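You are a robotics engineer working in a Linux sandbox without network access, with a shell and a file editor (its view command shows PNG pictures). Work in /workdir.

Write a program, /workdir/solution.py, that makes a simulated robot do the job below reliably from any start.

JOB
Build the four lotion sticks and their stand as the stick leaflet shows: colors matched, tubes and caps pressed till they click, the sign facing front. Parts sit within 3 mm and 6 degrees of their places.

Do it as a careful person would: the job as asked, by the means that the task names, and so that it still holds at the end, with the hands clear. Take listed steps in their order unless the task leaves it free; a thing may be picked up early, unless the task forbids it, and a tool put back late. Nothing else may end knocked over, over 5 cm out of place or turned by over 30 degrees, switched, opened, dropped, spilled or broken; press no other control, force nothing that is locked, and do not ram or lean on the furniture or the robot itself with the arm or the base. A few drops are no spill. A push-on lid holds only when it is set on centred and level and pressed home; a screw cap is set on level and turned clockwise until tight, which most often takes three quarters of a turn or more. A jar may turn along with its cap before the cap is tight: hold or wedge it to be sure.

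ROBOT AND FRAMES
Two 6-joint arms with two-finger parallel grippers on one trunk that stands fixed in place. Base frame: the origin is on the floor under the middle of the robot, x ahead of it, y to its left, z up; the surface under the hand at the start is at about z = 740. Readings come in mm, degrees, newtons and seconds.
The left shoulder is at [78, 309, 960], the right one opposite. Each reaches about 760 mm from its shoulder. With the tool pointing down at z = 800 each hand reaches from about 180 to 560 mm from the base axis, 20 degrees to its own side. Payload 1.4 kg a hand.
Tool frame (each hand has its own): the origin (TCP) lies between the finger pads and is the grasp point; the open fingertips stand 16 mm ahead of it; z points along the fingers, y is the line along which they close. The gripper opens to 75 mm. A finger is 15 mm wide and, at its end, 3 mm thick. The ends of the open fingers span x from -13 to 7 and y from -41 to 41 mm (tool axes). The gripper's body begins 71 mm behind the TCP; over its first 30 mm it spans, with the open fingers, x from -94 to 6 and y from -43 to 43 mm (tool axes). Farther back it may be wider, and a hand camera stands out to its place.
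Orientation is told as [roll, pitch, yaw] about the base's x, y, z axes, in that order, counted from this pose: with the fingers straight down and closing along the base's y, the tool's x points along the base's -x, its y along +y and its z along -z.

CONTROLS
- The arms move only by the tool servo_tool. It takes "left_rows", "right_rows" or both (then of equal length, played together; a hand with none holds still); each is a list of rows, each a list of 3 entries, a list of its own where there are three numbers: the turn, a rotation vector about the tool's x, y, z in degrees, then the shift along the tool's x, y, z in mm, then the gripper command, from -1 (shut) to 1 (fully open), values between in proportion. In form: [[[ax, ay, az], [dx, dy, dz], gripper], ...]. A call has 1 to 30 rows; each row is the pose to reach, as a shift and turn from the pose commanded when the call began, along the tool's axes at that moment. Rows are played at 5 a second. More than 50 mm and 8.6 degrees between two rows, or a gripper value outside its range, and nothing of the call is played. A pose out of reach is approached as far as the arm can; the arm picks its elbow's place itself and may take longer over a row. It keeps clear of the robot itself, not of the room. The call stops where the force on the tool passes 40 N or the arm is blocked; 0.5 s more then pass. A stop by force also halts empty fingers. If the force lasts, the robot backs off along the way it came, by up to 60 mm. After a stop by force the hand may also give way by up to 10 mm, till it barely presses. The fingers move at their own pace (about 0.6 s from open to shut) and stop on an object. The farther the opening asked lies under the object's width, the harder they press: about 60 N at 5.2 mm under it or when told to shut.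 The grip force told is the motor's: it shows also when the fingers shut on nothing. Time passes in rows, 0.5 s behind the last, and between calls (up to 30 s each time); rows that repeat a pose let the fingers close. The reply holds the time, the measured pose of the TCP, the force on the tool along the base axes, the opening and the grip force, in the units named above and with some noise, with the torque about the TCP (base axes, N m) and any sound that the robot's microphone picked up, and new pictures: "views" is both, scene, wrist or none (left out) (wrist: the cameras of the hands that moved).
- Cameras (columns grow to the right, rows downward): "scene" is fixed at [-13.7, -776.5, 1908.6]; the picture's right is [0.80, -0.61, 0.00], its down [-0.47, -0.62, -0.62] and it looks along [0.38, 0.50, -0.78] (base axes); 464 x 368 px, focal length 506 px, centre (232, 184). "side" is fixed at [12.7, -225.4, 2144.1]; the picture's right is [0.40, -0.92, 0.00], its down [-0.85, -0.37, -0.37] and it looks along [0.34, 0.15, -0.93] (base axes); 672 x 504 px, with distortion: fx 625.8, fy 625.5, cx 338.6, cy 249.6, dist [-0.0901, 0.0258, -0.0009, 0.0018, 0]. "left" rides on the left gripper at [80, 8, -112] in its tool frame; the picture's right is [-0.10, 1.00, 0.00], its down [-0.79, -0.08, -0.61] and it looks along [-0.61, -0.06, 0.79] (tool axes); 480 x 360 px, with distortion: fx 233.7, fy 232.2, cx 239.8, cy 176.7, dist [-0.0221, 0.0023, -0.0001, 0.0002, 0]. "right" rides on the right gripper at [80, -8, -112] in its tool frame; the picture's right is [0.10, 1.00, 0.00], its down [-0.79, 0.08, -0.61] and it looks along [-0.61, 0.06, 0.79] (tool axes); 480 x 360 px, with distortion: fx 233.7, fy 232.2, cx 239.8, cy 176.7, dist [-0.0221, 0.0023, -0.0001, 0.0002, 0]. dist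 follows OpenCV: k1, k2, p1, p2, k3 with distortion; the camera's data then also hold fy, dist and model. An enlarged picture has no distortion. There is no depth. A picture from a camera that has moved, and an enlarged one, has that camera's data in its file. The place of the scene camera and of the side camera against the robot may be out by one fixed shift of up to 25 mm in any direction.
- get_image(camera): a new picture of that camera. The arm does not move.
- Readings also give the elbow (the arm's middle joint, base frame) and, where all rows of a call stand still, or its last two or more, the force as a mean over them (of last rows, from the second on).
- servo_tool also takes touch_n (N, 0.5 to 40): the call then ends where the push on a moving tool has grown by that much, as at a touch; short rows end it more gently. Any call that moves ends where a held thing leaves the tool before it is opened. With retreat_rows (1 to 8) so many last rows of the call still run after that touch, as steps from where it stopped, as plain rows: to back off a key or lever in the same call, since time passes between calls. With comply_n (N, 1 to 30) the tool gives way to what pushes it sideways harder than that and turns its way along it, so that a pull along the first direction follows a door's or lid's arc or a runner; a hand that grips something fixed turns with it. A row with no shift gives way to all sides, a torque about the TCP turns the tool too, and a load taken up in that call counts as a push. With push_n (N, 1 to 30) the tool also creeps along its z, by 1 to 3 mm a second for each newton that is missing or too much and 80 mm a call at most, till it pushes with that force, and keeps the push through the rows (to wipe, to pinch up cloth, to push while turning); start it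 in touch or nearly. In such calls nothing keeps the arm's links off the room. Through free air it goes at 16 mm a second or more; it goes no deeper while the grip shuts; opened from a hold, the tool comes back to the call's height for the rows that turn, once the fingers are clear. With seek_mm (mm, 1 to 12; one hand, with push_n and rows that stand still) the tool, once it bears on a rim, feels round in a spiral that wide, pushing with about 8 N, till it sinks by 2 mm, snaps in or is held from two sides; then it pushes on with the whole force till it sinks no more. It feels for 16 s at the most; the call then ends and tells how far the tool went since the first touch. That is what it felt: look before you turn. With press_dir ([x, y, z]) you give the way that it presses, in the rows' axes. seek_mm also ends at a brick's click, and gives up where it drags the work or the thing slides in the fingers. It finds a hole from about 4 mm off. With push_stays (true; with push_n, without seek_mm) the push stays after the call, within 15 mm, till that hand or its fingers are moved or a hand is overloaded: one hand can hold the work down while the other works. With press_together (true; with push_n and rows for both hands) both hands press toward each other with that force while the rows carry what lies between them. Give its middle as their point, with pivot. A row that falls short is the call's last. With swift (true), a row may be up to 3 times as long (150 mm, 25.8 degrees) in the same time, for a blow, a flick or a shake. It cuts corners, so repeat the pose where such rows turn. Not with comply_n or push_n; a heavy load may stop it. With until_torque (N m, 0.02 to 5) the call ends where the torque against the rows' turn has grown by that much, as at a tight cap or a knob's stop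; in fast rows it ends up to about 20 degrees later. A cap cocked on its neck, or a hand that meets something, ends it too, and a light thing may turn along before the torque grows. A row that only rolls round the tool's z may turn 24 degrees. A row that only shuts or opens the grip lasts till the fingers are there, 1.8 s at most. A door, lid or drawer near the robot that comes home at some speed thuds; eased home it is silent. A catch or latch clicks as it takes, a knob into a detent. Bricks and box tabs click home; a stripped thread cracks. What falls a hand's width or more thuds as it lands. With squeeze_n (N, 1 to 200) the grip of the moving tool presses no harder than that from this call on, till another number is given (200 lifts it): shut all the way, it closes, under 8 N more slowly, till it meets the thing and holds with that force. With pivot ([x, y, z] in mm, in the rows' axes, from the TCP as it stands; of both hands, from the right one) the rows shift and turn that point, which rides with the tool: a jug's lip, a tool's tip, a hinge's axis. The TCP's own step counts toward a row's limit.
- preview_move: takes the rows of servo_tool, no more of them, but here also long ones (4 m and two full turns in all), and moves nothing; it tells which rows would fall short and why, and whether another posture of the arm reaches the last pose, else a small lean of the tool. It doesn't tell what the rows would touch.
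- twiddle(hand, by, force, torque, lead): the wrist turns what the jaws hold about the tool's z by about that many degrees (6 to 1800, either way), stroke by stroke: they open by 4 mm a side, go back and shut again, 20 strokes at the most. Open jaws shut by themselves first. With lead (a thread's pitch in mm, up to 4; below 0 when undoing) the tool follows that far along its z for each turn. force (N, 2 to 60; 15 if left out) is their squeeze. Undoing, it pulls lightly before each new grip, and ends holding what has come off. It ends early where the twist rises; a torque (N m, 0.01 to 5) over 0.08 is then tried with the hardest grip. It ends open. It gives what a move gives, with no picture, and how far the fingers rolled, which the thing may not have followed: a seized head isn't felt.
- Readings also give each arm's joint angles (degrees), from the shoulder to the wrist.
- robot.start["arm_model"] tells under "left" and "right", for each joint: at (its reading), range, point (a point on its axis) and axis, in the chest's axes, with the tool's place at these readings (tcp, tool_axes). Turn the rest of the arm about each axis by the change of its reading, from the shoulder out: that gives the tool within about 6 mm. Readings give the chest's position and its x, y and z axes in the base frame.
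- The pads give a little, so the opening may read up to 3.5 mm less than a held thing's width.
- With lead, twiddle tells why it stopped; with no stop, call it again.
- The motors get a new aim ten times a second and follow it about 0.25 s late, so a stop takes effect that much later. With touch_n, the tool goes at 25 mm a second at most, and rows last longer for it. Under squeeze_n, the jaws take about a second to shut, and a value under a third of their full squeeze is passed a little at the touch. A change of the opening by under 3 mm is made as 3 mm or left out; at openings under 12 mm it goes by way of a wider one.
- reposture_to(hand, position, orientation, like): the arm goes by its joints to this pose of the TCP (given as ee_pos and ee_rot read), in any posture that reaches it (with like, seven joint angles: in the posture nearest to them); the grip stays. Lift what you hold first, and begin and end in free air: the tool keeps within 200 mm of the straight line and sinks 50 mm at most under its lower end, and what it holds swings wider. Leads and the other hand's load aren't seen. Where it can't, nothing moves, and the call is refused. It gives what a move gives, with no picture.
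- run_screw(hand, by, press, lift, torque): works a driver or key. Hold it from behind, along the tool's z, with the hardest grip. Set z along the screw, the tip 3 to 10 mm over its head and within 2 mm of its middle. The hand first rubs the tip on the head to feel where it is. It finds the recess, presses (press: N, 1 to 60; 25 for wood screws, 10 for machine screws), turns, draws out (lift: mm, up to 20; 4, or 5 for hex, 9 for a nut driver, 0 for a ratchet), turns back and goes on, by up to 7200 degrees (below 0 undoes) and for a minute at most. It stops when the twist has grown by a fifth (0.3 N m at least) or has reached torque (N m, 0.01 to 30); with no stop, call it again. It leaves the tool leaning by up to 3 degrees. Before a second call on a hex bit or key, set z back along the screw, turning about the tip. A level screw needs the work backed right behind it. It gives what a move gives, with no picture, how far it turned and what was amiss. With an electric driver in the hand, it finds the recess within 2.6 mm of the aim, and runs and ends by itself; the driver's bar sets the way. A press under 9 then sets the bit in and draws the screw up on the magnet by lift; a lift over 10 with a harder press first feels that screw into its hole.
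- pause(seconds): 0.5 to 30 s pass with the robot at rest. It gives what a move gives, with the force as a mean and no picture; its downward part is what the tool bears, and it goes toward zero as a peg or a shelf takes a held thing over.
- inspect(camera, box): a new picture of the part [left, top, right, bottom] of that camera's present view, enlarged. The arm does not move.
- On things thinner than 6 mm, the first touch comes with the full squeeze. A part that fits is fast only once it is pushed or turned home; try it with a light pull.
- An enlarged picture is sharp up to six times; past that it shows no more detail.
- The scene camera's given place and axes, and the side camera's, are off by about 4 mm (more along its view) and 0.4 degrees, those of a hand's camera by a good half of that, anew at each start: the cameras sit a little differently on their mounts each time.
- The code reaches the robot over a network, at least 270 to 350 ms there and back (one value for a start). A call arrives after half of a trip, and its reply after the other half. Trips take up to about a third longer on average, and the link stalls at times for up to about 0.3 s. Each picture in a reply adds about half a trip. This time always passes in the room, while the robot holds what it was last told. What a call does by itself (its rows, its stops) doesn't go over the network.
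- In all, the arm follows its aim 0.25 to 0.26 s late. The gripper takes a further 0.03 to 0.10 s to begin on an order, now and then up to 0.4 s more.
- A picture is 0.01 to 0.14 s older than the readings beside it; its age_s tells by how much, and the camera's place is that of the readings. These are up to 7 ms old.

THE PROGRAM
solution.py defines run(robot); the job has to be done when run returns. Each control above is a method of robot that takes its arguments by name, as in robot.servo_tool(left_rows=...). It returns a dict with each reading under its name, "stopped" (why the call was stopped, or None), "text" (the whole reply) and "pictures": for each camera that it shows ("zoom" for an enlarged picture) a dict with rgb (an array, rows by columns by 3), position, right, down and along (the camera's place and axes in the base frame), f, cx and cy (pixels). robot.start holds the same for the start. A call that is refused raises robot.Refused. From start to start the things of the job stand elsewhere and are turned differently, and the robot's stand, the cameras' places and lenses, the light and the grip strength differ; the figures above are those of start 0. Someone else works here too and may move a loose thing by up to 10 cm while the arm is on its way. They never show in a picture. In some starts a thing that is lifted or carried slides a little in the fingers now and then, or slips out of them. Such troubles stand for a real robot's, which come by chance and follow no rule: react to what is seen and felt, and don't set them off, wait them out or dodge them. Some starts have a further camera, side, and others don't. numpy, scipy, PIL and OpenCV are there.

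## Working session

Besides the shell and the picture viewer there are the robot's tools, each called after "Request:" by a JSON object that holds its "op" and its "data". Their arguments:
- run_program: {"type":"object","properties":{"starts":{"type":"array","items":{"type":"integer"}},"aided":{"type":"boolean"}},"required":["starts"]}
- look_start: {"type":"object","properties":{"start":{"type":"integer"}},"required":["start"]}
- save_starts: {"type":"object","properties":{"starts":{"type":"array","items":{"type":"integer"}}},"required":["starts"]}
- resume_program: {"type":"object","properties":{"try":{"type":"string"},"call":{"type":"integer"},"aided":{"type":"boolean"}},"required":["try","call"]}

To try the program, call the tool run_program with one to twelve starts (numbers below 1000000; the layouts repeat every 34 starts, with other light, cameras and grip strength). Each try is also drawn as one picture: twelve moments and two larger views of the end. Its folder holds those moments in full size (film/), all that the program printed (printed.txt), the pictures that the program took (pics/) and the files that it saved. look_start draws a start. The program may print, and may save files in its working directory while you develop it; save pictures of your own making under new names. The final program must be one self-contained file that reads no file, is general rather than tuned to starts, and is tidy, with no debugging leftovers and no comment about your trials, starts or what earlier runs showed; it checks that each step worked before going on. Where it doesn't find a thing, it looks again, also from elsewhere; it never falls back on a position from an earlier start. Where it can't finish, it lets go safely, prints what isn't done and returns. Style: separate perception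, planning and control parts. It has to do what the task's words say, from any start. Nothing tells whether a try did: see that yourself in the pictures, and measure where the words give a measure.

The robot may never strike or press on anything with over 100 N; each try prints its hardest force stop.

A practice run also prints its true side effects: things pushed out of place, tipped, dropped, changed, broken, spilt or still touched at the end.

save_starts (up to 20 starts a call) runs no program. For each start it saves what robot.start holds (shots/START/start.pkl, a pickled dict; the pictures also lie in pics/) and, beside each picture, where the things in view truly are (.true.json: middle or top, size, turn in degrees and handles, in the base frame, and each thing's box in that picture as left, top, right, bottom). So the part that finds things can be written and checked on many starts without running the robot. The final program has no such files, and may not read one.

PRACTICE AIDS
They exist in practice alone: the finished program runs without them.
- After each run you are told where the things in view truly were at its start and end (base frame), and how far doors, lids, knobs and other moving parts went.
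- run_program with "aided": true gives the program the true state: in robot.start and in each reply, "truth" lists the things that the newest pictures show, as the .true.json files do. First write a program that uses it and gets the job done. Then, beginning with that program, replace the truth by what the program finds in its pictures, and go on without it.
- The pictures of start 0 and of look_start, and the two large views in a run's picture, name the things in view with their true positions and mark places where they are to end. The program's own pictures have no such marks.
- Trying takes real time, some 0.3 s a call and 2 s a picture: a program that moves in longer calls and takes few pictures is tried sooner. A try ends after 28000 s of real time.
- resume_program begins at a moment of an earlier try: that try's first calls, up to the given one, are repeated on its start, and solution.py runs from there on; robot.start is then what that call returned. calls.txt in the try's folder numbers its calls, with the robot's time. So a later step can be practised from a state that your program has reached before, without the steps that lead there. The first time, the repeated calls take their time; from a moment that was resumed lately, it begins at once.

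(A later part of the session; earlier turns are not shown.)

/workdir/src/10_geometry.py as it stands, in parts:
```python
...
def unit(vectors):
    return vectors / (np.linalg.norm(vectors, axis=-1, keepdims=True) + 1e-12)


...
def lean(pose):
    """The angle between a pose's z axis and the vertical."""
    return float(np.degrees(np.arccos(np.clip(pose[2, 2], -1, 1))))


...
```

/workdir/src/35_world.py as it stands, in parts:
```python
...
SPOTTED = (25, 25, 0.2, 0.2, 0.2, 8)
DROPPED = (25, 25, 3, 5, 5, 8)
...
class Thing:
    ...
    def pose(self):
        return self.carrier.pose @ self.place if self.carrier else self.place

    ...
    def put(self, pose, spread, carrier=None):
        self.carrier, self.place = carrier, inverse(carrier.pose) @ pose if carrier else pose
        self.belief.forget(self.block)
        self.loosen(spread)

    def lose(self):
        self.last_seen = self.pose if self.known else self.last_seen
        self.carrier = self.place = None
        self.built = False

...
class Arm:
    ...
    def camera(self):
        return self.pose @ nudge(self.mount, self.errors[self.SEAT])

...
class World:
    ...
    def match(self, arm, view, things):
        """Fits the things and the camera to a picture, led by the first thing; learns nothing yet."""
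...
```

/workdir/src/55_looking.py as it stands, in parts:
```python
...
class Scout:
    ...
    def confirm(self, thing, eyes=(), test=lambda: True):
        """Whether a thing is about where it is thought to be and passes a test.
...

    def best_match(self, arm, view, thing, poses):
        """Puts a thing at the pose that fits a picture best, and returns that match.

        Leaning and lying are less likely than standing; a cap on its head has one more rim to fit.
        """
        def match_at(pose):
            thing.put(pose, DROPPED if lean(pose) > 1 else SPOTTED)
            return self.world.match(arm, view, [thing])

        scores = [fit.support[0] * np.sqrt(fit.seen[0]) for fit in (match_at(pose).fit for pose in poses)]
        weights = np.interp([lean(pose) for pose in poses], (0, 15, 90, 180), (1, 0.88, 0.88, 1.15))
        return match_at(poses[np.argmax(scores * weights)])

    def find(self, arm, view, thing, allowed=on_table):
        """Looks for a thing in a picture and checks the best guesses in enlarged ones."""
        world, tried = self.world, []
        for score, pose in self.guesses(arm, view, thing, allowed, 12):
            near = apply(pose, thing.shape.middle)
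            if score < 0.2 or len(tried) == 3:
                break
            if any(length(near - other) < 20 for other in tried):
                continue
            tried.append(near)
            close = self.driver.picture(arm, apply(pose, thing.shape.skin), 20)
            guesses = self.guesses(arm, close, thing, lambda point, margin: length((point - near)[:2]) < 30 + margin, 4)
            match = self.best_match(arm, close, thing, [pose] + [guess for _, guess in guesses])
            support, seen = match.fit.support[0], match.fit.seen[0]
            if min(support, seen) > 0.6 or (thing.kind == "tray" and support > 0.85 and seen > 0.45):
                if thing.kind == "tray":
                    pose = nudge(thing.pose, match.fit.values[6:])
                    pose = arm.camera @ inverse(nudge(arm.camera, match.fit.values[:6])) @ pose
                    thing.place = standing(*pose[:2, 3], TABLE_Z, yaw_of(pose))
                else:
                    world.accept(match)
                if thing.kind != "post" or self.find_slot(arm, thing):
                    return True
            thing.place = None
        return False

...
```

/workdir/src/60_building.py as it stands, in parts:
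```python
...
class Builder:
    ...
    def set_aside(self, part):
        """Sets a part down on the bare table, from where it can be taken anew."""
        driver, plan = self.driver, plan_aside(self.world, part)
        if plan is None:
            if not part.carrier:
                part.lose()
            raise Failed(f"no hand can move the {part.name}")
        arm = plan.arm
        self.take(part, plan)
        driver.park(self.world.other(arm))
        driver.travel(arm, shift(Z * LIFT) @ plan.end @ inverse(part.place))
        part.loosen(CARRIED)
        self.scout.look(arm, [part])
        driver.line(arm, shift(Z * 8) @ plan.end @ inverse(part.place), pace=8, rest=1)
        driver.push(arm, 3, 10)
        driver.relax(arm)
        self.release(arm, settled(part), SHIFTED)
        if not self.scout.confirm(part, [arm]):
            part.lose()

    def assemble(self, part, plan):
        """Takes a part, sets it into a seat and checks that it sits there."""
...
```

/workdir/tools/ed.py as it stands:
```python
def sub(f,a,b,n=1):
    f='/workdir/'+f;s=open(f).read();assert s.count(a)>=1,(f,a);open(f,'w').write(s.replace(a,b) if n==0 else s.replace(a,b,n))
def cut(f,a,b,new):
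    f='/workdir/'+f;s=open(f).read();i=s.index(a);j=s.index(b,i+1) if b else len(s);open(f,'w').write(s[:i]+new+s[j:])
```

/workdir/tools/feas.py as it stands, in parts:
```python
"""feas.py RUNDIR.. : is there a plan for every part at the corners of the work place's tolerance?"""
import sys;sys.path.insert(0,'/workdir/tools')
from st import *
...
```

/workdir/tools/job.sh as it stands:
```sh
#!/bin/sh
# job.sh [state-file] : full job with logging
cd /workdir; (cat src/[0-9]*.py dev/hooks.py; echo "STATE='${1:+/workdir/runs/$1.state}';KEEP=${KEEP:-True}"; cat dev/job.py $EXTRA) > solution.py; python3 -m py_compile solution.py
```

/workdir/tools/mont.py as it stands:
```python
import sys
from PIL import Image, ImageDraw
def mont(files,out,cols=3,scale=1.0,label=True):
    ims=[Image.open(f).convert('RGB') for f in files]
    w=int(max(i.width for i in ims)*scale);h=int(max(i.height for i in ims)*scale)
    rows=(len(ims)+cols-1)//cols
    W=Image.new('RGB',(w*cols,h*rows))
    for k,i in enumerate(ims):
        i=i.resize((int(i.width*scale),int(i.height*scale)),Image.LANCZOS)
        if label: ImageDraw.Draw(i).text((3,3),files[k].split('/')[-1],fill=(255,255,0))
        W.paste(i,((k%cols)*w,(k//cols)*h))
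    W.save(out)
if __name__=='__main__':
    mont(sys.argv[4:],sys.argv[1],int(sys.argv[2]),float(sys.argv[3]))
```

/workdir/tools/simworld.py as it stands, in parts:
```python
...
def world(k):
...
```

Request:
{"op": "run_program", "data": {"starts": [156,157,158,159]}}

```text
start 156: the program ran to its end; ended at 1749 s after 971 calls; force stops 0; side effects: none; picture: runs/073_start156/film.png
truly, at the start (base frame, mm): counter stand middle [498.0, -89.0, 755.0], turned -90.0 degrees; purple twist dial middle [454.0, 219.0, 772.0], turned -103.0 degrees; purple balm refill middle [566.0, -497.0, 774.0], turned -86.0 degrees; green twist dial middle [483.0, 348.0, 772.0], turned -103.0 degrees; green balm refill middle [557.0, -366.0, 774.0], turned -86.0 degrees; orange twist dial middle [439.0, 155.0, 772.0], turned -103.0 degrees; orange balm refill middle [562.0, -431.0, 774.0], turned -86.0 degrees; blue twist dial middle [468.0, 284.0, 772.0], turned -103.0 degrees; blue balm refill middle [552.0, -300.0, 774.0], turned -86.0 degrees; slotted post middle [638.0, 263.0, 820.0], turned -103.0 degrees; slotted post middle [616.0, 165.0, 820.0], turned -103.0 degrees; wooden sign middle [654.0, -392.0, 775.0], turned -86.0 degrees; purple tube middle [541.0, 267.0, 771.0], turned -103.0 degrees; purple cap middle [478.0, -305.0, 760.0], turned -86.0 degrees; green tube middle [512.0, 138.0, 771.0], turned -103.0 degrees; green cap middle [487.0, -437.0, 760.0], turned -86.0 degrees
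truly, at the end (base frame, mm): counter stand middle [294.0, -18.0, 755.0], turned -89.0 degrees; purple twist dial middle [281.0, 68.0, 790.0], turned -132.0 degrees; purple balm refill middle [282.0, 69.0, 817.0], turned 5.0 degrees; green twist dial middle [282.0, 12.0, 790.0], turned -165.0 degrees; green balm refill middle [283.0, 12.0, 817.0], turned -68.0 degrees; orange twist dial middle [284.0, -46.0, 790.0], turned -145.0 degrees; orange balm refill middle [285.0, -46.0, 817.0], turned -20.0 degrees; blue twist dial middle [284.0, -106.0, 790.0], turned 110.0 degrees; blue balm refill middle [285.0, -105.0, 817.0], turned -42.0 degrees; slotted post middle [638.0, 263.0, 820.0], turned -103.0 degrees; slotted post middle [616.0, 165.0, 820.0], turned -103.0 degrees; wooden sign middle [654.0, -392.0, 775.0], turned -86.0 degrees; purple tube middle [281.0, 68.0, 807.0], turned -99.0 degrees; purple cap middle [281.0, 68.0, 838.0], turned 75.0 degrees; green tube middle [282.0, 12.0, 807.0], turned -92.0 degrees; green cap middle [282.0, 12.0, 838.0], turned -11.0 degrees
the stand isn't where it was
[194 273s] DROP blue dial 0.64 [383.3 -11.9 850.6]
the blue dial isn't in the fingers
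[205 295s] aside from blue dial [405.9  47.7 755.4] 91 85
[230 337s] aside blue dial (array([469.7, -14.2, 740. ]), 0)
[277 403s] DROP purple tube 0.42 [451.4 145.6 873.4]
the purple tube isn't in the fingers
[358 525s] DROP orange tube 0.82 [335.5 -21.6 870.2]
the orange tube isn't in the fingers
[362 536s] aside from orange tube [391.6  13.9 755.6] 91 180
[383 572s] aside orange tube (array([470.4, -40.4, 755.2]), 90)
[383 572s] aside from orange tube [470.4 -40.4 755.2] 90 90
[404 608s] aside orange tube (array([407.3,  54. , 740. ]), 0)
[528 793s] DROP green refill 0.58 [450.3 -91.1 904.4]
the green refill isn't in the fingers
[564 862s] aside from green refill [ 477.3 -151.7  752.2] 90 -43
[588 903s] aside green refill (array([472. , -42.7, 751.4]), 90)
[588 903s] aside from green refill [472.  -42.7 751.4] 90 90
[615 947s] aside green refill (array([415.3,  40.6, 740. ]), 0)
[725 1109s] DROP purple cap 0.63 [387.4 -18.4 880.7]
the purple cap isn't in the fingers
[753 1161s] aside from purple cap [556.7 -50.3 756.8] 90 -167
[783 1214s] aside purple cap (array([466.6,  -9.6, 740. ]), 0)
[942 1447s] DROP blue cap 0.81 [ 331.8 -119.3  891.2]
the blue cap isn't in the fingers
[946 1456s] aside from blue cap [ 367.9 -161.4  757.6] 90 -132
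no hand can move the blue cap
[949 1490s] aside from blue cap [ 367.9 -161.3  757.4] 90 -132
no hand can move the blue cap
[951 1490s] aside from blue cap [ 367.6 -161.7  756.7] 90 -132
no hand can move the blue cap
[953 1490s] aside from blue cap [ 367.8 -161.5  756.7] 90 -132
no hand can move the blue cap
[955 1490s] aside from blue cap [ 367.9 -161.4  756.7] 90 -132
no hand can move the blue cap
[957 1490s] aside from blue cap [ 368.1 -161.2  756.8] 90 -132
no hand can move the blue cap
[959 1490s] aside from blue cap [ 368.2 -161.1  756.8] 90 -132
no hand can move the blue cap
[961 1490s] aside from blue cap [ 368.1 -161.   756.9] 90 -132
no hand can move the blue cap
[963 1490s] aside from blue cap [ 368.1 -160.9  756.9] 90 -132
no hand can move the blue cap
Not done: blue cap, first post, second post, sign
965 calls 1749s cpu 488

start 157: the program ran to its end; ended at 1601 s after 1056 calls; force stops 0; side effects: none; picture: runs/073_start157/film.png
truly, at the start (base frame, mm): counter stand middle [532.0, -105.0, 755.0], turned -93.0 degrees; purple twist dial middle [433.0, 182.0, 772.0], turned -94.0 degrees; purple balm refill middle [523.0, -498.0, 774.0], turned -90.0 degrees; green twist dial middle [442.0, 313.0, 772.0], turned -94.0 degrees; green balm refill middle [523.0, -366.0, 774.0], turned -90.0 degrees; orange twist dial middle [429.0, 116.0, 772.0], turned -94.0 degrees; orange balm refill middle [523.0, -432.0, 774.0], turned -90.0 degrees; blue twist dial middle [437.0, 247.0, 772.0], turned -94.0 degrees; blue balm refill middle [523.0, -300.0, 774.0], turned -90.0 degrees; slotted post middle [608.0, 254.0, 820.0], turned -94.0 degrees; slotted post middle [602.0, 154.0, 820.0], turned -94.0 degrees; wooden sign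 middle [618.0, -399.0, 775.0], turned -90.0 degrees; purple tube middle [512.0, 243.0, 771.0], turned -94.0 degrees; purple cap middle [448.0, -300.0, 760.0], turned -90.0 degrees; green tube middle [504.0, 111.0, 771.0], turned -94.0 degrees; green cap middle [448.0, -432.0, 760.0], turned -90.0 degrees
truly, at the end (base frame, mm): counter stand middle [305.0, -12.0, 755.0], turned -90.0 degrees; purple twist dial middle [293.0, 75.0, 790.0], turned -123.0 degrees; purple balm refill middle [294.0, 76.0, 817.0], turned -4.0 degrees; green twist dial middle [293.0, 17.0, 790.0], turned -136.0 degrees; green balm refill middle [294.0, 18.0, 817.0], turned -20.0 degrees; orange twist dial middle [294.0, -41.0, 790.0], turned -123.0 degrees; orange balm refill middle [294.0, -41.0, 817.0], turned -32.0 degrees; blue twist dial middle [293.0, -100.0, 790.0], turned -146.0 degrees; blue balm refill middle [293.0, -99.0, 817.0], turned -57.0 degrees; slotted post middle [608.0, 254.0, 820.0], turned -94.0 degrees; slotted post middle [602.0, 154.0, 820.0], turned -94.0 degrees; wooden sign middle [618.0, -399.0, 775.0], turned -90.0 degrees; purple tube middle [293.0, 75.0, 807.0], turned -93.0 degrees; purple cap middle [293.0, 75.0, 838.0], turned -32.0 degrees; green tube middle [293.0, 17.0, 807.0], turned -88.0 degrees; green cap middle [293.0, 17.0, 838.0], turned -15.0 degrees
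the blue dial isn't where it was
[195 262s] DROP blue dial 0.49 [386.8 -16.3 857.5]
the blue dial isn't in the fingers
[246 339s] DROP purple tube 0.14 [483.7 192.4 864.6]
the purple tube isn't in the fingers
[348 501s] DROP orange tube 0.61 [416.1  57.  883.7]
the orange tube isn't in the fingers
[359 526s] aside from orange tube [419.8  95.8 759.1] 85 -177
[382 568s] aside orange tube (array([469.7, -40.4, 755.2]), 90)
[382 568s] aside from orange tube [469.7 -40.4 755.2] 90 90
[404 604s] aside orange tube (array([411.7, -66.9, 740. ]), 0)
[515 768s] DROP green refill 0.11 [ 523.4 -360.2  923.9]
the green refill isn't in the fingers
[641 957s] DROP purple cap 0.57 [403.2 -47.  879.2]
the purple cap isn't in the fingers
[798 1194s] DROP blue cap 0.53 [ 430.5 -246.5  881.6]
the blue cap isn't in the fingers
[811 1220s] aside from blue cap [ 436.4 -348.   760. ] 88 88
[835 1260s] aside blue cap (array([463.1, -17.7, 740. ]), 0)
the blue cap doesn't come down to its seat
the blue cap doesn't come down to its seat
the blue cap doesn't come down to its seat
[915 1390s] aside from blue cap [ 288.8 -102.8  905.2] 2 48
[926 1410s] aside blue cap (array([476. , -10.8, 740. ]), 0)
the blue cap doesn't come down to its seat
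the blue cap doesn't come down to its seat
the blue cap doesn't come down to its seat
the blue cap doesn't come down to its seat
the blue cap doesn't come down to its seat
[1037 1578s] aside from blue cap [288.1 -99.9 901.7] 2 31
[1048 1596s] aside blue cap (array([471. , -13.3, 740. ]), 0)
Not done: blue cap, first post, second post, sign
1050 calls 1601s cpu 228

start 158: the program ran to its end; ended at 1822 s after 1188 calls; force stops 0; side effects: none; picture: runs/073_start158/film.png
truly, at the start (base frame, mm): counter stand middle [486.0, -131.0, 755.0], turned 72.0 degrees; purple twist dial middle [472.0, 162.0, 772.0], turned -82.0 degrees; purple balm refill middle [543.0, -563.0, 774.0], turned -87.0 degrees; green twist dial middle [453.0, 292.0, 772.0], turned -82.0 degrees; green balm refill middle [535.0, -431.0, 774.0], turned -87.0 degrees; orange twist dial middle [482.0, 97.0, 772.0], turned -82.0 degrees; orange balm refill middle [539.0, -497.0, 774.0], turned -87.0 degrees; blue twist dial middle [462.0, 227.0, 772.0], turned -82.0 degrees; blue balm refill middle [532.0, -366.0, 774.0], turned -87.0 degrees; slotted post middle [628.0, 269.0, 820.0], turned -82.0 degrees; slotted post middle [643.0, 170.0, 820.0], turned -82.0 degrees; wooden sign middle [632.0, -459.0, 775.0], turned -87.0 degrees; purple tube middle [537.0, 238.0, 771.0], turned -82.0 degrees; purple cap middle [457.0, -370.0, 760.0], turned -87.0 degrees; green tube middle [556.0, 108.0, 771.0], turned -82.0 degrees; green cap middle [464.0, -501.0, 760.0], turned -87.0 degrees
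truly, at the end (base frame, mm): counter stand middle [307.0, -13.0, 755.0], turned -86.0 degrees; purple twist dial middle [290.0, 73.0, 790.0], turned -114.0 degrees; purple balm refill middle [291.0, 73.0, 817.0], turned 6.0 degrees; green twist dial middle [294.0, 16.0, 790.0], turned -137.0 degrees; green balm refill middle [294.0, 16.0, 817.0], turned -23.0 degrees; orange twist dial middle [298.0, -42.0, 790.0], turned -104.0 degrees; orange balm refill middle [298.0, -41.0, 817.0], turned -10.0 degrees; blue twist dial middle [302.0, -100.0, 790.0], turned -126.0 degrees; blue balm refill middle [302.0, -100.0, 817.0], turned -43.0 degrees; slotted post middle [336.0, 89.0, 826.0], turned -86.0 degrees; slotted post middle [349.0, -111.0, 826.0], turned 92.0 degrees; wooden sign middle [342.0, -10.0, 881.0], turned -86.0 degrees; purple tube middle [290.0, 73.0, 807.0], turned -179.0 degrees; purple cap middle [290.0, 73.0, 838.0], turned -3.0 degrees; green tube middle [294.0, 16.0, 807.0], turned -85.0 degrees; green cap middle [294.0, 16.0, 838.0], turned -7.0 degrees
[205 284s] DROP blue dial 0.46 [419.5  40.5 855.4]
row 1 steps farther than a row can; nothing moved
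[242 336s] DROP purple tube 0.61 [375.9  89.1 879.8]
the purple tube isn't in the fingers
[246 345s] aside from purple tube [435.  125.1 758.6] 90 8
[272 391s] aside purple tube (array([ 473.9, -100.1,  755.2]), 90)
[272 391s] aside from purple tube [ 473.9 -100.1  755.2] 90 90
[297 434s] aside purple tube (array([230.7, 174.2, 740. ]), 0)
[377 554s] DROP orange tube 0.33 [480.6 149.8 860.8]
the orange tube isn't in the fingers
[523 788s] DROP green refill 0.10 [ 538. -380.  889.]
the green refill isn't in the fingers
[678 1045s] DROP purple cap 0.39 [ 458.5 -163.7  871.1]
the purple cap isn't in the fingers
[901 1386s] DROP blue cap 0.52 [ 468.1 -270.7  872.6]
the blue cap isn't in the fingers
All parts are in place.
1182 calls 1822s cpu 279

start 159: the program ran to its end; ended at 1825 s after 1097 calls; force stops 0; side effects: none; picture: runs/073_start159/film.png
truly, at the start (base frame, mm): counter stand middle [494.0, -13.0, 755.0], turned -82.0 degrees; purple twist dial middle [479.0, 312.0, 772.0], turned -85.0 degrees; purple balm refill middle [524.0, -448.0, 774.0], turned -95.0 degrees; green twist dial middle [467.0, 444.0, 772.0], turned -85.0 degrees; green balm refill middle [536.0, -317.0, 774.0], turned -95.0 degrees; orange twist dial middle [484.0, 247.0, 772.0], turned -85.0 degrees; orange balm refill middle [530.0, -383.0, 774.0], turned -95.0 degrees; blue twist dial middle [473.0, 378.0, 772.0], turned -85.0 degrees; blue balm refill middle [542.0, -251.0, 774.0], turned -95.0 degrees; slotted post middle [641.0, 410.0, 820.0], turned -85.0 degrees; slotted post middle [649.0, 310.0, 820.0], turned -85.0 degrees; wooden sign middle [628.0, -358.0, 775.0], turned -95.0 degrees; purple tube middle [548.0, 385.0, 771.0],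 turned -85.0 degrees; purple cap middle [467.0, -244.0, 760.0], turned -95.0 degrees; green tube middle [559.0, 253.0, 771.0], turned -85.0 degrees; green cap middle [455.0, -376.0, 760.0], turned -95.0 degrees
truly, at the end (base frame, mm): counter stand middle [301.0, -13.0, 755.0], turned -91.0 degrees; purple twist dial middle [291.0, 73.0, 790.0], turned -131.0 degrees; purple balm refill middle [291.0, 73.0, 817.0], turned -22.0 degrees; green twist dial middle [290.0, 17.0, 790.0], turned -146.0 degrees; green balm refill middle [290.0, 18.0, 817.0], turned -35.0 degrees; orange twist dial middle [290.0, -42.0, 790.0], turned -147.0 degrees; orange balm refill middle [290.0, -42.0, 817.0], turned -28.0 degrees; blue twist dial middle [289.0, -100.0, 790.0], turned -33.0 degrees; blue balm refill middle [290.0, -100.0, 817.0], turned -46.0 degrees; slotted post middle [335.0, -113.0, 826.0], turned 89.0 degrees; slotted post middle [337.0, 87.0, 826.0], turned -90.0 degrees; wooden sign middle [336.0, -13.0, 881.0], turned -91.0 degrees; purple tube middle [291.0, 73.0, 807.0], turned -11.0 degrees; purple cap middle [291.0, 73.0, 838.0], turned -67.0 degrees; green tube middle [290.0, 17.0, 807.0], turned -91.0 degrees; green cap middle [290.0, 17.0, 838.0], turned -20.0 degrees
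[178 250s] DROP blue dial 0.13 [486.2 278.  849.1]
the blue dial isn't in the fingers
[220 332s] aside from blue dial [465.4 379.  763.2] 88 171
[254 392s] aside blue dial (array([466.1, -16.4, 740. ]), 0)
[297 456s] DROP purple tube 0.26 [517.6 269.5 864.6]
the purple tube isn't in the fingers
[301 465s] aside from purple tube [540.3 318.7 756. ] 91 -172
no hand can move the purple tube
[304 500s] aside from purple tube [540.1 319.3 755.9] 91 -172
no hand can move the purple tube
[306 500s] aside from purple tube [539.3 319.2 755.8] 91 -172
no hand can move the purple tube
[308 500s] aside from purple tube [539.4 319.1 755.9] 91 -172
no hand can move the purple tube
[353 661s] DROP orange tube 0.16 [549.3 329.  858.1]
the orange tube isn't in the fingers
[438 810s] aside from purple tube [535.9 316.2 759.9] 91 -170
[459 848s] aside purple tube (array([466.6, -16.5, 740. ]), 0)
[544 980s] DROP green refill 0.09 [ 527.4 -272.8  883.1]
the green refill isn't in the fingers
[662 1165s] DROP purple cap 0.70 [353.3  16.1 880.4]
the purple cap isn't in the fingers
[837 1428s] DROP blue cap 0.09 [ 451.3 -386.   857.2]
the blue cap isn't in the fingers
All parts are in place.
1091 calls 1825s cpu 353
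```

```bash
cd /workdir; awk '/DROP blue cap/{f=1} f' runs/073_start157/dev.txt | grep -E "fit[0-9]+ bCap|find|aside" | sed -n 1,32p | cut -c1-130; echo; awk '/DROP blue cap/{f=1} f' runs/073_start156/dev.txt | grep -E "fit[0-9]+ bCap|find|aside" | sed -n 1,14p | cut -c1-130; ls runs/073_start156/*.state runs/073_start157/*.state | grep -E "recover(9|8)|aside8"
```

```text
[801 1204s] find blue cap False  
[805 1209s]   fit528 bCap:0.77 (1) seen 0.37 [ 0.1 -0.2 -0.   0.   0.   0. ] [-7.5  0.9  0.6  3.5  0.3 -5.2]
[805 1209s]   fit529 bCap:0.73 (1) seen 0.45 [-0.   0.1  0.  -0.  -0.  -0. ] [-0.2 -1.6 -0.8 -1.8  0.1  4.4]
[805 1209s]   fit530 bCap:0.74 (1) seen 0.45 [-0.   0.1  0.  -0.  -0.  -0. ] [ 1.1 -1.9 -0.7 -1.8  0.1  4.4]
[805 1209s]   fit531 bCap:0.71 (1) seen 0.45 [-0.  -0.1  0.  -0.  -0.   0. ] [ 1.2 -0.3 -0.3 -1.5 -0.1 -5.8]
[805 1209s]   fit532 bCap:0.71 (1) seen 0.45 [-0.  -0.1  0.  -0.  -0.   0. ] [ 0.8 -0.3 -0.3 -1.5 -0.1 -5.7]
[805 1209s]   fit533 bCap:0.39 (1) seen 0.43 [-0.  0. -0.  0. -0. -0.] [ 0.4 -1.1 -0.1 -1.8  1.9  1.2]
[805 1209s]   fit534 bCap:0.38 (1) seen 0.44 [-0. -0. -0.  0. -0. -0.] [ 0.6  0.7  0.  -6.8  3.7  0. ]
[805 1209s]   fit535 bCap:0.39 (1) seen 0.42 [-0.  0. -0.  0. -0. -0.] [ 0.1 -0.7 -0.1 -1.7  1.8  1.2]
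[805 1209s]   fit536 bCap:0.44 (1) seen 0.41 [-0. -0. -0.  0. -0.  0.] [-1.2 -1.3 -0.1 -3.2  2.   0.6]
[805 1209s]   fit537 bCap:0.41 (1) seen 0.44 [-0. -0. -0.  0. -0.  0.] [ 0.4  0.1  0.1 -6.9  3.7  0. ]
[805 1209s]   fit538 bCap:0.44 (1) seen 0.41 [-0. -0. -0.  0. -0. -0.] [-1.2 -0.5 -0.1 -3.3  2.1  0.6]
[805 1209s]   fit539 bCap:0.30 (1) seen 0.46 [-0. -0. -0.  0. -0. -0.] [ 0.2  0.8 -0.  -0.   0.  -0. ]
[805 1209s]   fit540 bCap:0.30 (1) seen 0.46 [-0. -0. -0.  0. -0.  0.] [-0.6  1.7 -0.  -0.   0.  -0. ]
[805 1209s]   fit541 bCap:0.74 (1) seen 0.45 [-0.   0.1  0.  -0.  -0.  -0. ] [ 1.1 -1.9 -0.7 -1.8  0.1  4.4]
[805 1209s] find blue cap False  
[811 1220s]   fit544 bCap:0.83 (1) seen 1.00 [ 0.  -0.1  0.  -0.  -0.   0. ] [-3.4  0.4 -0.7  2.1  0.1 -7.1]
[811 1220s]   fit545 bCap:0.79 (1) seen 1.00 [ 0.  0. -0.  0.  0. -0.] [-1.3  0.4  0.3  0.3 -0.   3.3]
[811 1220s]   fit546 bCap:0.85 (1) seen 1.00 [-0.1  0.1  0.  -0.  -0.  -0. ] [ 1.6 -1.  -1.   1.7 -0.1  4.2]
[811 1220s]   fit547 bCap:0.83 (1) seen 1.00 [ 0.  -0.1  0.  -0.  -0.   0. ] [-1.5 -0.4 -0.7  2.1  0.1 -7.1]
[811 1220s]   fit548 bCap:0.79 (1) seen 1.00 [ 0.  -0.1 -0.   0.   0.   0. ] [ 1.9  0.5  0.3  0.3  0.  -8.6]
[811 1220s]   fit549 bCap:0.44 (1) seen 1.00 [-0.1  0.   0.  -0.  -0.   0. ] [ 0.8 -1.7 -1.2 -3.8 -2.1 -0.9]
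[811 1220s]   fit550 bCap:0.39 (1) seen 1.00 [-0.  0.  0. -0. -0.  0.] [-1.2  0.8 -0.9  4.8  3.  -2.1]
[811 1220s]   fit551 bCap:0.35 (1) seen 1.00 [-0.1  0.1  0.1 -0.  -0.  -0. ] [ 0.9 -0.7 -1.4  1.9 -0.9 -0.5]
[811 1220s]   fit552 bCap:0.45 (1) seen 1.00 [-0. -0.  0. -0. -0.  0.] [-1.3 -0.2 -0.3  3.1  4.9 -2.2]
[811 1220s]   fit553 bCap:0.37 (1) seen 1.00 [ 0.1  0.1 -0.  -0.   0.  -0. ] [ 0.1 -0.2  0.1  0.2 -0.  -0. ]
[811 1220s]   fit554 bCap:0.29 (1) seen 1.00 [-0.3  0.3  0.2 -0.1 -0.1 -0. ] [ 6.5 -5.  -5.1  2.2 -1.3  0. ]
[811 1220s]   fit555 bCap:0.85 (1) seen 1.00 [-0.1  0.1  0.  -0.  -0.  -0. ] [ 1.6 -1.  -1.   1.7 -0.1  4.2]
[811 1220s] find blue cap True [ 436.4 -348.   760. ] 88
[811 1220s] aside from blue cap [ 436.4 -348.   760. ] 88 88
[816 1231s]   fit556 bCap:0.78 (1) seen 1.00 [ 1.2 -0.5  0.8  0.2 -0.1  0.1] [-1.4  0.1  0.2 -1.2 -1.3 -0.6]
[818 1233s]   fit557 bCap:0.81 (1) seen 1.00 [ 0.4  0.6 -0.2  0.1  0.   0. ] [-0.1 -0.2  0.2 -0.8 -0.4 -0.4]

[946 1456s]   fit630 bCap:0.95 (1) seen 1.00 [ 0.  -0.  -0.1  0.   0.  -0. ] [ 1.3 -0.8  1.7 -0.1  0.   0.1]
[946 1456s]   fit631 bCap:0.95 (1) seen 1.00 [ 0.  -0.  -0.1  0.   0.  -0. ] [ 0.7  0.3  1.7 -0.1  0.   0.1]
[946 1456s]   fit632 bCap:0.64 (1) seen 1.00 [ 0.  -0.  -0.1  0.   0.   0. ] [ 1.7  0.7  1.4 -1.5  1.4 -0.4]
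[946 1456s]   fit633 bCap:0.48 (1) seen 1.00 [-0.1  0.   0.2 -0.  -0.  -0. ] [ 5.2 -0.8 -2.7 -5.8 -4.1 -0.7]
[946 1456s]   fit634 bCap:0.83 (1) seen 1.00 [-0.3  0.2  0.2 -0.  -0.  -0. ] [ 2.8  3.1 -3.8 -2.9  3.6 10.6]
[946 1456s]   fit635 bCap:0.39 (1) seen 1.00 [-0.1  0.1  0.2 -0.  -0.  -0. ] [ 4.3  1.9 -2.  -0.3 -2.9  2. ]
[946 1456s]   fit636 bCap:0.84 (1) seen 1.00 [-0.  -0.1  0.2 -0.  -0.   0. ] [  6.6  -1.7  -3.9  -3.8   2.6 -13.2]
[946 1456s]   fit637 bCap:0.36 (1) seen 1.00 [-0. -0. -0.  0. -0.  0.] [ 1.   0.4  0.2 -1.   2.2 -0.7]
[946 1456s]   fit638 bCap:0.36 (1) seen 0.92 [ 0.  -0.  -0.1  0.   0.   0. ] [ 2.6  1.6  1.1  2.9 -2.2 -1.5]
[946 1456s]   fit639 bCap:0.31 (1) seen 1.00 [-0.2  0.1  0.5 -0.1 -0.  -0. ] [ 4.9 -0.9 -0.6 -0.  -0.1  0. ]
[946 1456s]   fit640 bCap:0.28 (1) seen 1.00 [-0.1  0.   0.2 -0.  -0.  -0. ] [ 3.8  1.  -2.5 -1.1 -1.6  0. ]
[946 1456s]   fit641 bCap:0.95 (1) seen 1.00 [ 0.  -0.  -0.1  0.   0.  -0. ] [ 1.3 -0.8  1.7 -0.1  0.   0.1]
[946 1456s] find blue cap True [ 367.9 -161.4  757.6] 90
[946 1456s] aside from blue cap [ 367.9 -161.4  757.6] 90 -132
runs/073_start156/recover944.state
runs/073_start156/recover947.state
runs/073_start156/recover949.state
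runs/073_start156/recover951.state
runs/073_start156/recover953.state
runs/073_start156/recover955.state
runs/073_start156/recover957.state
runs/073_start156/recover959.state
runs/073_start156/recover961.state
runs/073_start156/recover963.state
runs/073_start157/aside835.state
runs/073_start157/recover800.state
runs/073_start157/recover875.state
runs/073_start157/recover895.state
runs/073_start157/recover915.state
runs/073_start157/recover957.state
runs/073_start157/recover977.state
runs/073_start157/recover997.state
```

```bash
cd /workdir && F=runs/073_start157/fit; G=runs/073_start156/fit; n=$(awk '/ASIDE done blue cap/{print p; exit} /fit[0-9]+ bCap/{p=$3}' runs/073_start157/dev.txt | tr -d 'fit'); python3 tools/mont.py /tmp/m.png 3 1.0 $F/0555.jpg $F/0556.jpg $F/0557.jpg $F/0$n.jpg $G/0641.jpg $(ls runs/073_start156/pics/*_right.png | sort -t/ -k4 -n | tail -1)
```

```text
(no output)
```

View /tmp/m.png

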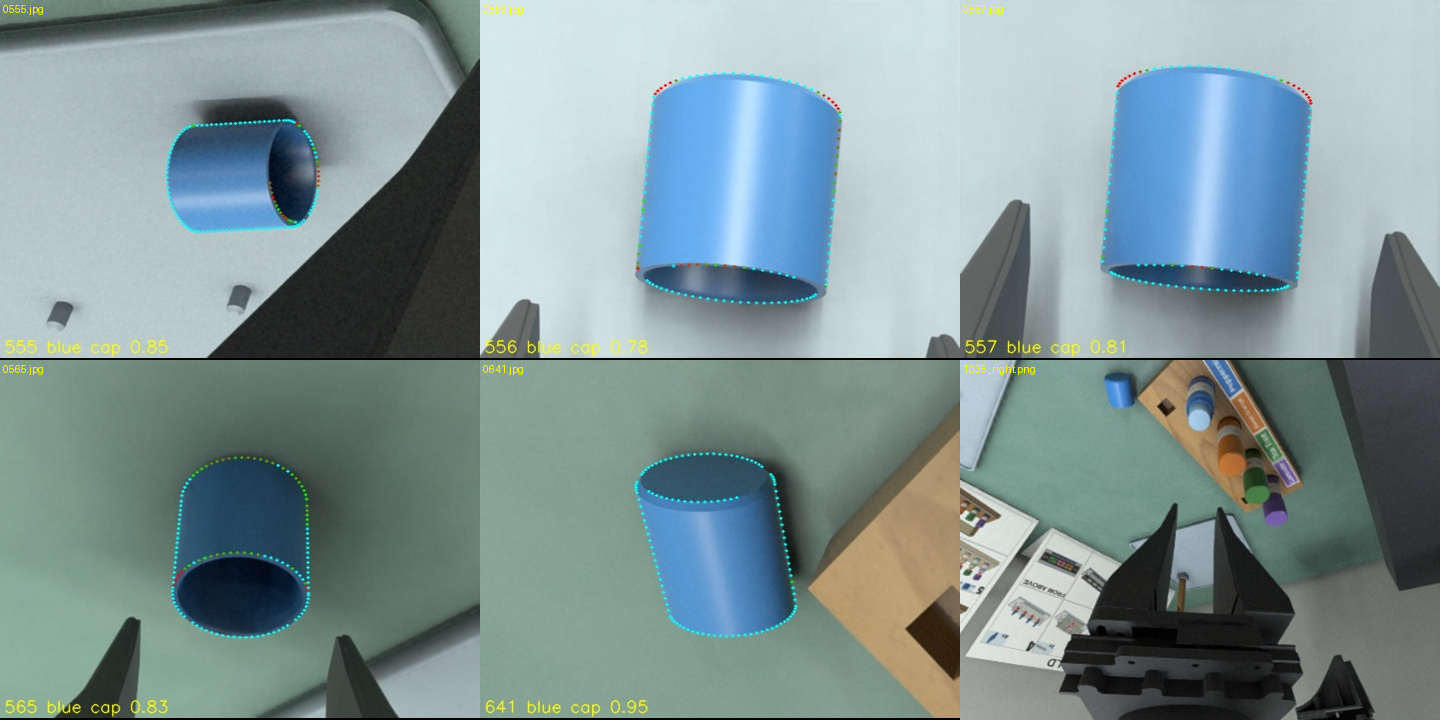

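```bash
cd /workdir && python3 - <<'E'
import sys;sys.path.insert(0,'/workdir/tools')
from ed import *
cut('src/55_looking.py','    def best_match','    def find(','''    def best_match(self, arm, view, thing, poses):
        """Puts a thing at the pose that fits a picture best, and returns that match.

        Standing upright is the likeliest; a cap that shows its mouth has one more rim to fit.
        """
        def match_at(pose):
            thing.put(pose, DROPPED if lean(pose) > 1 else SPOTTED)
            return self.world.match(arm, view, [thing])

        def merit(pose):
            fit = match_at(pose).fit
            shows_mouth = thing.kind == "cap" and unit(pose[:3, 3] - arm.camera[:3, 3]) @ pose[:3, 2] > 0.1
            return fit.support[0] * np.sqrt(fit.seen[0]) * (0.88 if lean(pose) > 1 else 1) * (1.3 if shows_mouth else 1)

        return match_at(max(poses, key=merit))

''')
sub('src/60_building.py','''        """Sets a part down on the bare table, from where it can be taken anew."""''','''        """Sets a part down on the bare table to be taken anew; only a new search tells which way up a cap is."""''')
sub('src/60_building.py','''        if not self.scout.confirm(part, [arm]):
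            part.lose()

    def assemble''','''        if part.kind == "cap" or not self.scout.confirm(part, [arm]):
            part.lose()

    def assemble''')
E
awk 'length>120{print FILENAME": "FNR}' src/*.py; grep "SAVED recover800" runs/073_start157/dev.txt; sed -n '803,809p' runs/073_start157/calls.txt; KEEP=False tools/job.sh 073_start157/recover800
```

```text
[800 1204s] SAVED recover800 after call 800
803 1195.5 s preview_move
804 1199.9 s servo_tool
805 1201.3 s servo_tool
806 1203.7 s servo_tool
807 1204.0 s get_image
808 1206.0 s preview_move
809 1209.2 s servo_tool
```

Request:
{"op": "resume_program", "data": {"try": "073_start157", "call": 806}}

```text
start 157: the program ran to its end; ended at 1643 s after 291 calls; force stops 0; side effects: none; picture: runs/074_start157/film.png
truly, at the start (base frame, mm): counter stand middle [532.0, -105.0, 755.0], turned -93.0 degrees; purple twist dial middle [433.0, 182.0, 772.0], turned -94.0 degrees; purple balm refill middle [523.0, -498.0, 774.0], turned -90.0 degrees; green twist dial middle [442.0, 313.0, 772.0], turned -94.0 degrees; green balm refill middle [523.0, -366.0, 774.0], turned -90.0 degrees; orange twist dial middle [429.0, 116.0, 772.0], turned -94.0 degrees; orange balm refill middle [523.0, -432.0, 774.0], turned -90.0 degrees; blue twist dial middle [437.0, 247.0, 772.0], turned -94.0 degrees; blue balm refill middle [523.0, -300.0, 774.0], turned -90.0 degrees; slotted post middle [608.0, 254.0, 820.0], turned -94.0 degrees; slotted post middle [602.0, 154.0, 820.0], turned -94.0 degrees; wooden sign middle [618.0, -399.0, 775.0], turned -90.0 degrees; purple tube middle [512.0, 243.0, 771.0], turned -94.0 degrees; purple cap middle [448.0, -300.0, 760.0], turned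 -90.0 degrees; green tube middle [504.0, 111.0, 771.0], turned -94.0 degrees; green cap middle [448.0, -432.0, 760.0], turned -90.0 degrees
truly, at the end (base frame, mm): counter stand middle [305.0, -12.0, 755.0], turned -90.0 degrees; purple twist dial middle [293.0, 75.0, 790.0], turned -123.0 degrees; purple balm refill middle [294.0, 76.0, 817.0], turned -4.0 degrees; green twist dial middle [293.0, 17.0, 790.0], turned -136.0 degrees; green balm refill middle [294.0, 18.0, 817.0], turned -20.0 degrees; orange twist dial middle [294.0, -41.0, 790.0], turned -123.0 degrees; orange balm refill middle [294.0, -41.0, 817.0], turned -32.0 degrees; blue twist dial middle [294.0, -99.0, 790.0], turned -135.0 degrees; blue balm refill middle [293.0, -99.0, 817.0], turned -48.0 degrees; slotted post middle [339.0, 89.0, 826.0], turned -90.0 degrees; slotted post middle [340.0, -112.0, 826.0], turned 90.0 degrees; wooden sign middle [340.0, -11.0, 881.0], turned -90.0 degrees; purple tube middle [293.0, 75.0, 807.0], turned -93.0 degrees; purple cap middle [293.0, 75.0, 838.0], turned -32.0 degrees; green tube middle [293.0, 17.0, 807.0], turned -89.0 degrees; green cap middle [293.0, 17.0, 838.0], turned -15.0 degrees
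All parts are in place.
1091 calls 1643s cpu 89
```

```bash
cd /workdir && grep -E "find|ASIDE|PLACED|=====|TROUBLE" runs/074_start157/dev.txt | cut -c1-130 | head -20; cp -r src bak/src_074; cat src/[0-9]*.py > solution.py; python3 -m py_compile solution.py; python3 -m pyflakes solution.py 2>&1 | head; awk 'length>120' solution.py | wc -l; wc -l solution.py; grep -nE "open\(|import os|pickle|truth|start [0-9]|TODO|debug" solution.py; md5sum solution.py; diff bak/solution_tidy1.py solution.py
```

```text
[801 0s] find blue cap False  
[805 1210s] find blue cap False  
[811 1220s] find blue cap True [ 436.7 -318.6  761.4] 90
[811 1220s] ASIDE blue cap
[811 1220s] ===== blue cap right tilt 55 headings -93 30
[833 1262s] ASIDE done blue cap False
[835 1262s] find blue cap True [456.3 -22.4 740. ] 0
[835 1262s] ===== blue cap right tilt 15 headings 30 45
[874 1316s] PLACED True blue cap on stand [ 87.4 -11.9  82.5] lean 0.2 yaw 135.0 lands 1 dips 1 cpu 18
[874 1316s] ===== first post left tilt 22 headings -5 0
[930 1391s] PLACED True first post on stand [-100.3   35.    10.1] lean 0.1 yaw 0.3 lands 4 dips 2 cpu 31
[930 1391s] ===== second post left tilt 30 headings -6 -90
[981 1465s] PLACED False second post on stand [100.8  35.1  10.3] lean 0.1 yaw -90.8 lands 3 dips 1 cpu 46
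[981 1465s] ===== second post right tilt 8 headings 89 0
[1028 1533s] PLACED True second post on stand [100.1  35.4  10. ] lean 0.1 yaw -179.7 lands 3 dips 1 cpu 57
[1028 1533s] ===== sign right tilt 14 headings 90 90
[1087 1634s] PLACED True sign on stand [ -0.9  35.5 110.7] lean 0.6 yaw 0.2 lands 2 dips 1 cpu 89
python3.13: No module named pyflakes
0
2280 solution.py
f38a43d023e716f2bb62a680a3910f1d  solution.py
362a363,368
>     def tipped(self, angle, floor, step):
>         """The poses, `step` degrees apart, in which the shape touches a floor when it is tipped by an angle."""
>         pose = turn(Y * angle) @ shift(-self.middle)
>         height = floor - apply(pose, self.skin)[:, 2].min()
>         return [standing(0, 0, height, yaw) @ pose for yaw in range(0, 360, step)]
> 
743a750
> DROPPED = (25, 25, 3, 5, 5, 8)
813a821,824
>     def fallen(self):
>         return lean(self.pose) > 45
> 
>     @property
1245a1257
> TIP_ROOM = 16.0
1248,1249c1260,1262
< # must come in, meets the seat's mouth and is let go; and whether it clicks home.
< Handling = namedtuple("Handling", "height width squeeze clear mouth short snaps")
---
> # must come in, meets the seat's mouth and is let go; whether it clicks home; and from what lean it
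> # settles on its foot.
> Handling = namedtuple("Handling", "height width squeeze clear mouth short snaps lean")
1251,1256c1264,1269
<     "dial": Handling(42, 5.4, 20, WELL_DEPTH, WELL_DEPTH, 0, False),
<     "tube": Handling(30, 30.4, 40, 39, 7, 0, True),
<     "refill": Handling(49, 23, 25, 45, 45, 12, False),
<     "cap": Handling(20, 32, 40, 23, 10, 0, True),
<     "post": Handling(122, 16, 40, SOCKET_DEPTH, SOCKET_DEPTH, 0, False),
<     "sign": Handling(52, 4, 40, 75, 50, 0, False),
---
>     "dial": Handling(42, 5.4, 20, WELL_DEPTH, WELL_DEPTH, 0, False, 15),
>     "tube": Handling(30, 30.4, 40, 39, 7, 0, True, 12),
>     "refill": Handling(49, 23, 25, 45, 45, 12, False, 5),
>     "cap": Handling(20, 32, 40, 23, 10, 0, True, 20),
>     "post": Handling(122, 16, 40, SOCKET_DEPTH, SOCKET_DEPTH, 0, False, 0),
>     "sign": Handling(52, 4, 40, 75, 50, 0, False, 0),
1326,1333d1338
< def free_spots(world):
<     """(cost, pose) of places on the bare table for a part, best where both hands reach."""
<     taken = cKDTree(np.vstack([thing.skin[:, :2] for thing in world.known() if thing.carrier not in world.arms]))
<     spots = [np.array([x, y]) for x in range(230, 600, 60) for y in range(-435, 436, 60)]
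<     return [(0.1 * length(spot - (470, -15)), pose) for spot in spots if taken.query(spot)[0] > 50
<             for _, pose in turned(standing(*spot, TABLE_Z), 30)]
< 
< 
1335c1340,1350
<     """The ways to hold a part, as poses of the tool in its axes."""
---
>     """The ways to hold a part, as poses of the tool in its axes.
> 
>     A fallen part is taken with the fingers slanted, so that the wrist can turn it up.
>     """
>     grip = Z * HANDLING[part.kind].height
>     if part.fallen:
>         grip, along = apply(part.pose, grip), yaw_of(part.pose @ turn(Y * -90) if lean(part.pose) < 135 else part.pose)
>         grip[2] = max(grip[2], part.skin[:, 2].min() + TIP_ROOM)
>         return np.array([inverse(part.pose) @ tool_pose(grip, along + heading, slant) @ shift(-PAD)
>                          for heading in range(0, 360, 180 if lean(part.pose) < 135 else 30)
>                          for slant in (-45, -40, -35, -30, -15, 0, 15, 30, 35, 40, 45)])
1338c1353
<     return np.array([turn(Z * heading) @ tool_pose(Z * HANDLING[part.kind].height, 0, tilt) @ shift(-PAD)
---
>     return np.array([turn(Z * heading) @ tool_pose(grip, 0, tilt) @ shift(-PAD)
1388a1404
>             tools = ends @ hold
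1390c1406
<                         for (cost, end), last in zip(goals, awkwardness(arm, ends @ hold))]
---
>                         for (cost, end), last, tool in zip(goals, awkwardness(arm, tools), tools) if tool[2, 2] < -0.5]
1405a1422,1461
> def free_spots(world, part, rests):
>     """(cost, pose) of the best places on the bare table for a part in one of its rests: where both hands reach."""
>     taken = cKDTree(np.vstack([thing.skin[:, :2] for thing in world.known() if thing.carrier not in world.arms]))
>     goals = [(0.1 * length((x - 470, y + 15)), shift(x, y, 0) @ rest)
>              for x in range(230, 600, 60) for y in range(-435, 436, 60) for rest in rests]
>     return [(cost, pose) for cost, pose in sorted(goals, key=lambda goal: goal[0])
>             if taken.query(apply(pose, part.shape.skin)[:, :2], distance_upper_bound=35)[0].min() > 35][:200]
> 
> 
> def settled(part):
>     """The pose in which a part comes to rest when it is let go on the bare table."""
>     if not part.fallen:
>         return standing(*part.pose[:2, 3], TABLE_Z, yaw_of(part.pose))
>     return standing(*part.middle[:2], 0, bearing(part.pose[:3, 2])) @ part.shape.tipped(90, TABLE_Z, 360)[0]
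> 
> 
> def plan_aside(world, part):
>     """How to stand a part on the bare table.
> 
>     One that sits askew in the fingers is put down as it hangs; a fallen one may first be laid where a
>     hand can turn it up.
>     """
>     upright = free_spots(world, part, part.shape.tipped(HANDLING[part.kind].lean * part.fallen, TABLE_Z, 30))
>     plan = plan_transfer(world, part, upright)
>     if not plan and part.carrier in world.arms:
>         hanging = tool_pose(Z * TIP_ROOM, 0, 15) @ part.place
>         height = TABLE_Z + 4 - min(0, apply(hanging, part.shape.skin)[:, 2].min())
>         rests = [standing(0, 0, height, yaw) @ hanging for yaw in range(-60, 61, 30)]
>         return plan_transfer(world, part, free_spots(world, part, rests))
>     if plan or not part.fallen:
>         return plan
>     laid = copy.copy(part)
>     for _, pose in free_spots(world, part, part.shape.tipped(90, TABLE_Z, 45)):
>         laid.carrier, laid.place = None, pose
>         plan = plan_transfer(world, part, turned(pose, 30))
>         if plan and plan_transfer(world, laid, upright):
>             return plan
>     return None
> 
> 
1667c1723,1724
< def upright_rests(thing):
---
> def ways_to_rest(thing):
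>     """The poses in which a thing may stand; a stick's part that has got lost may also lean or have fallen."""
1669,1670c1726,1732
<     return [standing(0, 0, TABLE_Z if thing.kind in ("stand", "tray") else TRAY_Z, yaw)
<             for yaw in yaws.get(thing.kind, [0 if thing.last_seen is None else yaw_of(thing.last_seen)])]
---
>     yield [standing(0, 0, TABLE_Z if thing.kind in ("stand", "tray") else TRAY_Z, yaw)
>            for yaw in yaws.get(thing.kind, [0 if thing.last_seen is None else yaw_of(thing.last_seen)])]
>     if thing.colour and thing.last_seen is not None:
>         yield thing.shape.tipped(15, TRAY_Z, 45)
>         yield thing.shape.tipped(90, TRAY_Z, 12)
>         if thing.kind == "cap":
>             yield thing.shape.tipped(180, TRAY_Z, 360)
1716,1733c1778,1807
<     def guesses(self, arm, view, thing, allowed=on_table):
<         others = [other for other in self.world.known() if other is not thing and other.kind != "tray"]
<         found = search(view, arm.camera, thing.shape, thing.material, upright_rests(thing), allowed,
<                        self.world.in_the_way(arm.camera, [thing]),
<                        [other.skin for other in others if other.material == thing.material])
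<         if thing.kind not in ("stand", "tray"):
<             found = [(score, shift(Z * (self.world.floor(pose[:3, 3]) - TRAY_Z)) @ pose) for score, pose in found]
<         return [(score, pose) for score, pose in found if thing.kind == "tray"
<                 or all(gap_between((thing.shape, pose), (other.shape, other.pose)) > -4 for other in others)]
< 
<     def best_match(self, arm, view, thing, poses, spread):
<         """Puts a thing at the pose that fits a picture best, and returns that match."""
<         matches = []
<         for pose in poses:
<             thing.put(pose, spread)
<             matches.append((pose, self.world.match(arm, view, [thing])))
<         thing.place, match = max(matches, key=lambda pair: pair[1].fit.support[0] * np.sqrt(pair[1].fit.seen[0]))
<         return match
---
>     def guesses(self, arm, view, thing, allowed, most):
>         """Guesses (score, pose) at a thing's place, best first; `most` for each way in which it may rest."""
>         world, guesses = self.world, []
>         others = [other for other in world.known() if other is not thing and other.kind != "tray"]
>         for rests in ways_to_rest(thing):
>             found = search(view, arm.camera, thing.shape, thing.material, rests, allowed,
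>                            world.in_the_way(arm.camera, [thing]),
>                            [other.skin for other in others if other.material == thing.material])
>             if thing.kind not in ("stand", "tray"):
>                 found = [(score, shift(Z * (world.floor(apply(pose, thing.shape.middle)) - TRAY_Z)) @ pose)
>                          for score, pose in found]
>             guesses += [(score, pose) for score, pose in found if thing.kind == "tray" or all(
>                 gap_between((thing.shape, pose), (other.shape, other.pose)) > -4 for other in others)][:most]
>         return sorted(guesses, key=lambda guess: -guess[0])
> 
>     def best_match(self, arm, view, thing, poses):
>         """Puts a thing at the pose that fits a picture best, and returns that match.
> 
>         Standing upright is the likeliest; a cap that shows its mouth has one more rim to fit.
>         """
>         def match_at(pose):
>             thing.put(pose, DROPPED if lean(pose) > 1 else SPOTTED)
>             return self.world.match(arm, view, [thing])
> 
>         def merit(pose):
>             fit = match_at(pose).fit
>             shows_mouth = thing.kind == "cap" and unit(pose[:3, 3] - arm.camera[:3, 3]) @ pose[:3, 2] > 0.1
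>             return fit.support[0] * np.sqrt(fit.seen[0]) * (0.88 if lean(pose) > 1 else 1) * (1.3 if shows_mouth else 1)
> 
>         return match_at(max(poses, key=merit))
1738c1812
<         for score, pose in self.guesses(arm, view, thing, allowed):
---
>         for score, pose in self.guesses(arm, view, thing, allowed, 12):
1746,1747c1820,1821
<             guesses = self.guesses(arm, close, thing, lambda point, margin: length((point - near)[:2]) < 30 + margin)
<             match = self.best_match(arm, close, thing, [pose] + [guess for _, guess in guesses[:4]], SPOTTED)
---
>             guesses = self.guesses(arm, close, thing, lambda point, margin: length((point - near)[:2]) < 30 + margin, 4)
>             match = self.best_match(arm, close, thing, [pose] + [guess for _, guess in guesses])
1835a1910
> BLOCKED = 9.0
1920c1995,1997
<             beside = self.offset()[0]
---
>             beside, above = self.offset()
>             if above > self.handling.mouth + HOVER + BLOCKED:
>                 raise Failed(f"the {self.part.name} doesn't come down to its seat")
2085,2086c2162,2163
<         """Sets a part down on the bare table, from where it can be taken anew."""
<         driver, plan = self.driver, plan_transfer(self.world, part, free_spots(self.world))
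---
>         """Sets a part down on the bare table to be taken anew; only a new search tells which way up a cap is."""
>         driver, plan = self.driver, plan_aside(self.world, part)
2100,2101c2177,2178
<         self.release(arm, standing(*part.pose[:2, 3], TABLE_Z, yaw_of(part.pose)), SHIFTED)
<         if not self.scout.confirm(part, [arm]):
---
>         self.release(arm, settled(part), SHIFTED)
>         if part.kind == "cap" or not self.scout.confirm(part, [arm]):
2128c2205,2206
<         plan = plan_transfer(world, part, [(cost, stand.pose @ seat) for cost, seat in seats_for(world, part)])
---
>         goals = [(cost, stand.pose @ seat) for cost, seat in seats_for(world, part)]
>         plan = None if part.fallen else plan_transfer(world, part, goals)
2131c2209
<         elif part.carrier in world.arms or at_work_place(stand):
---
>         elif part.fallen or part.carrier in world.arms or at_work_place(stand):
2164a2243,2244
>             if arm.held:
>                 raise Failed(f"the {arm.held.name} can't be put down")
```

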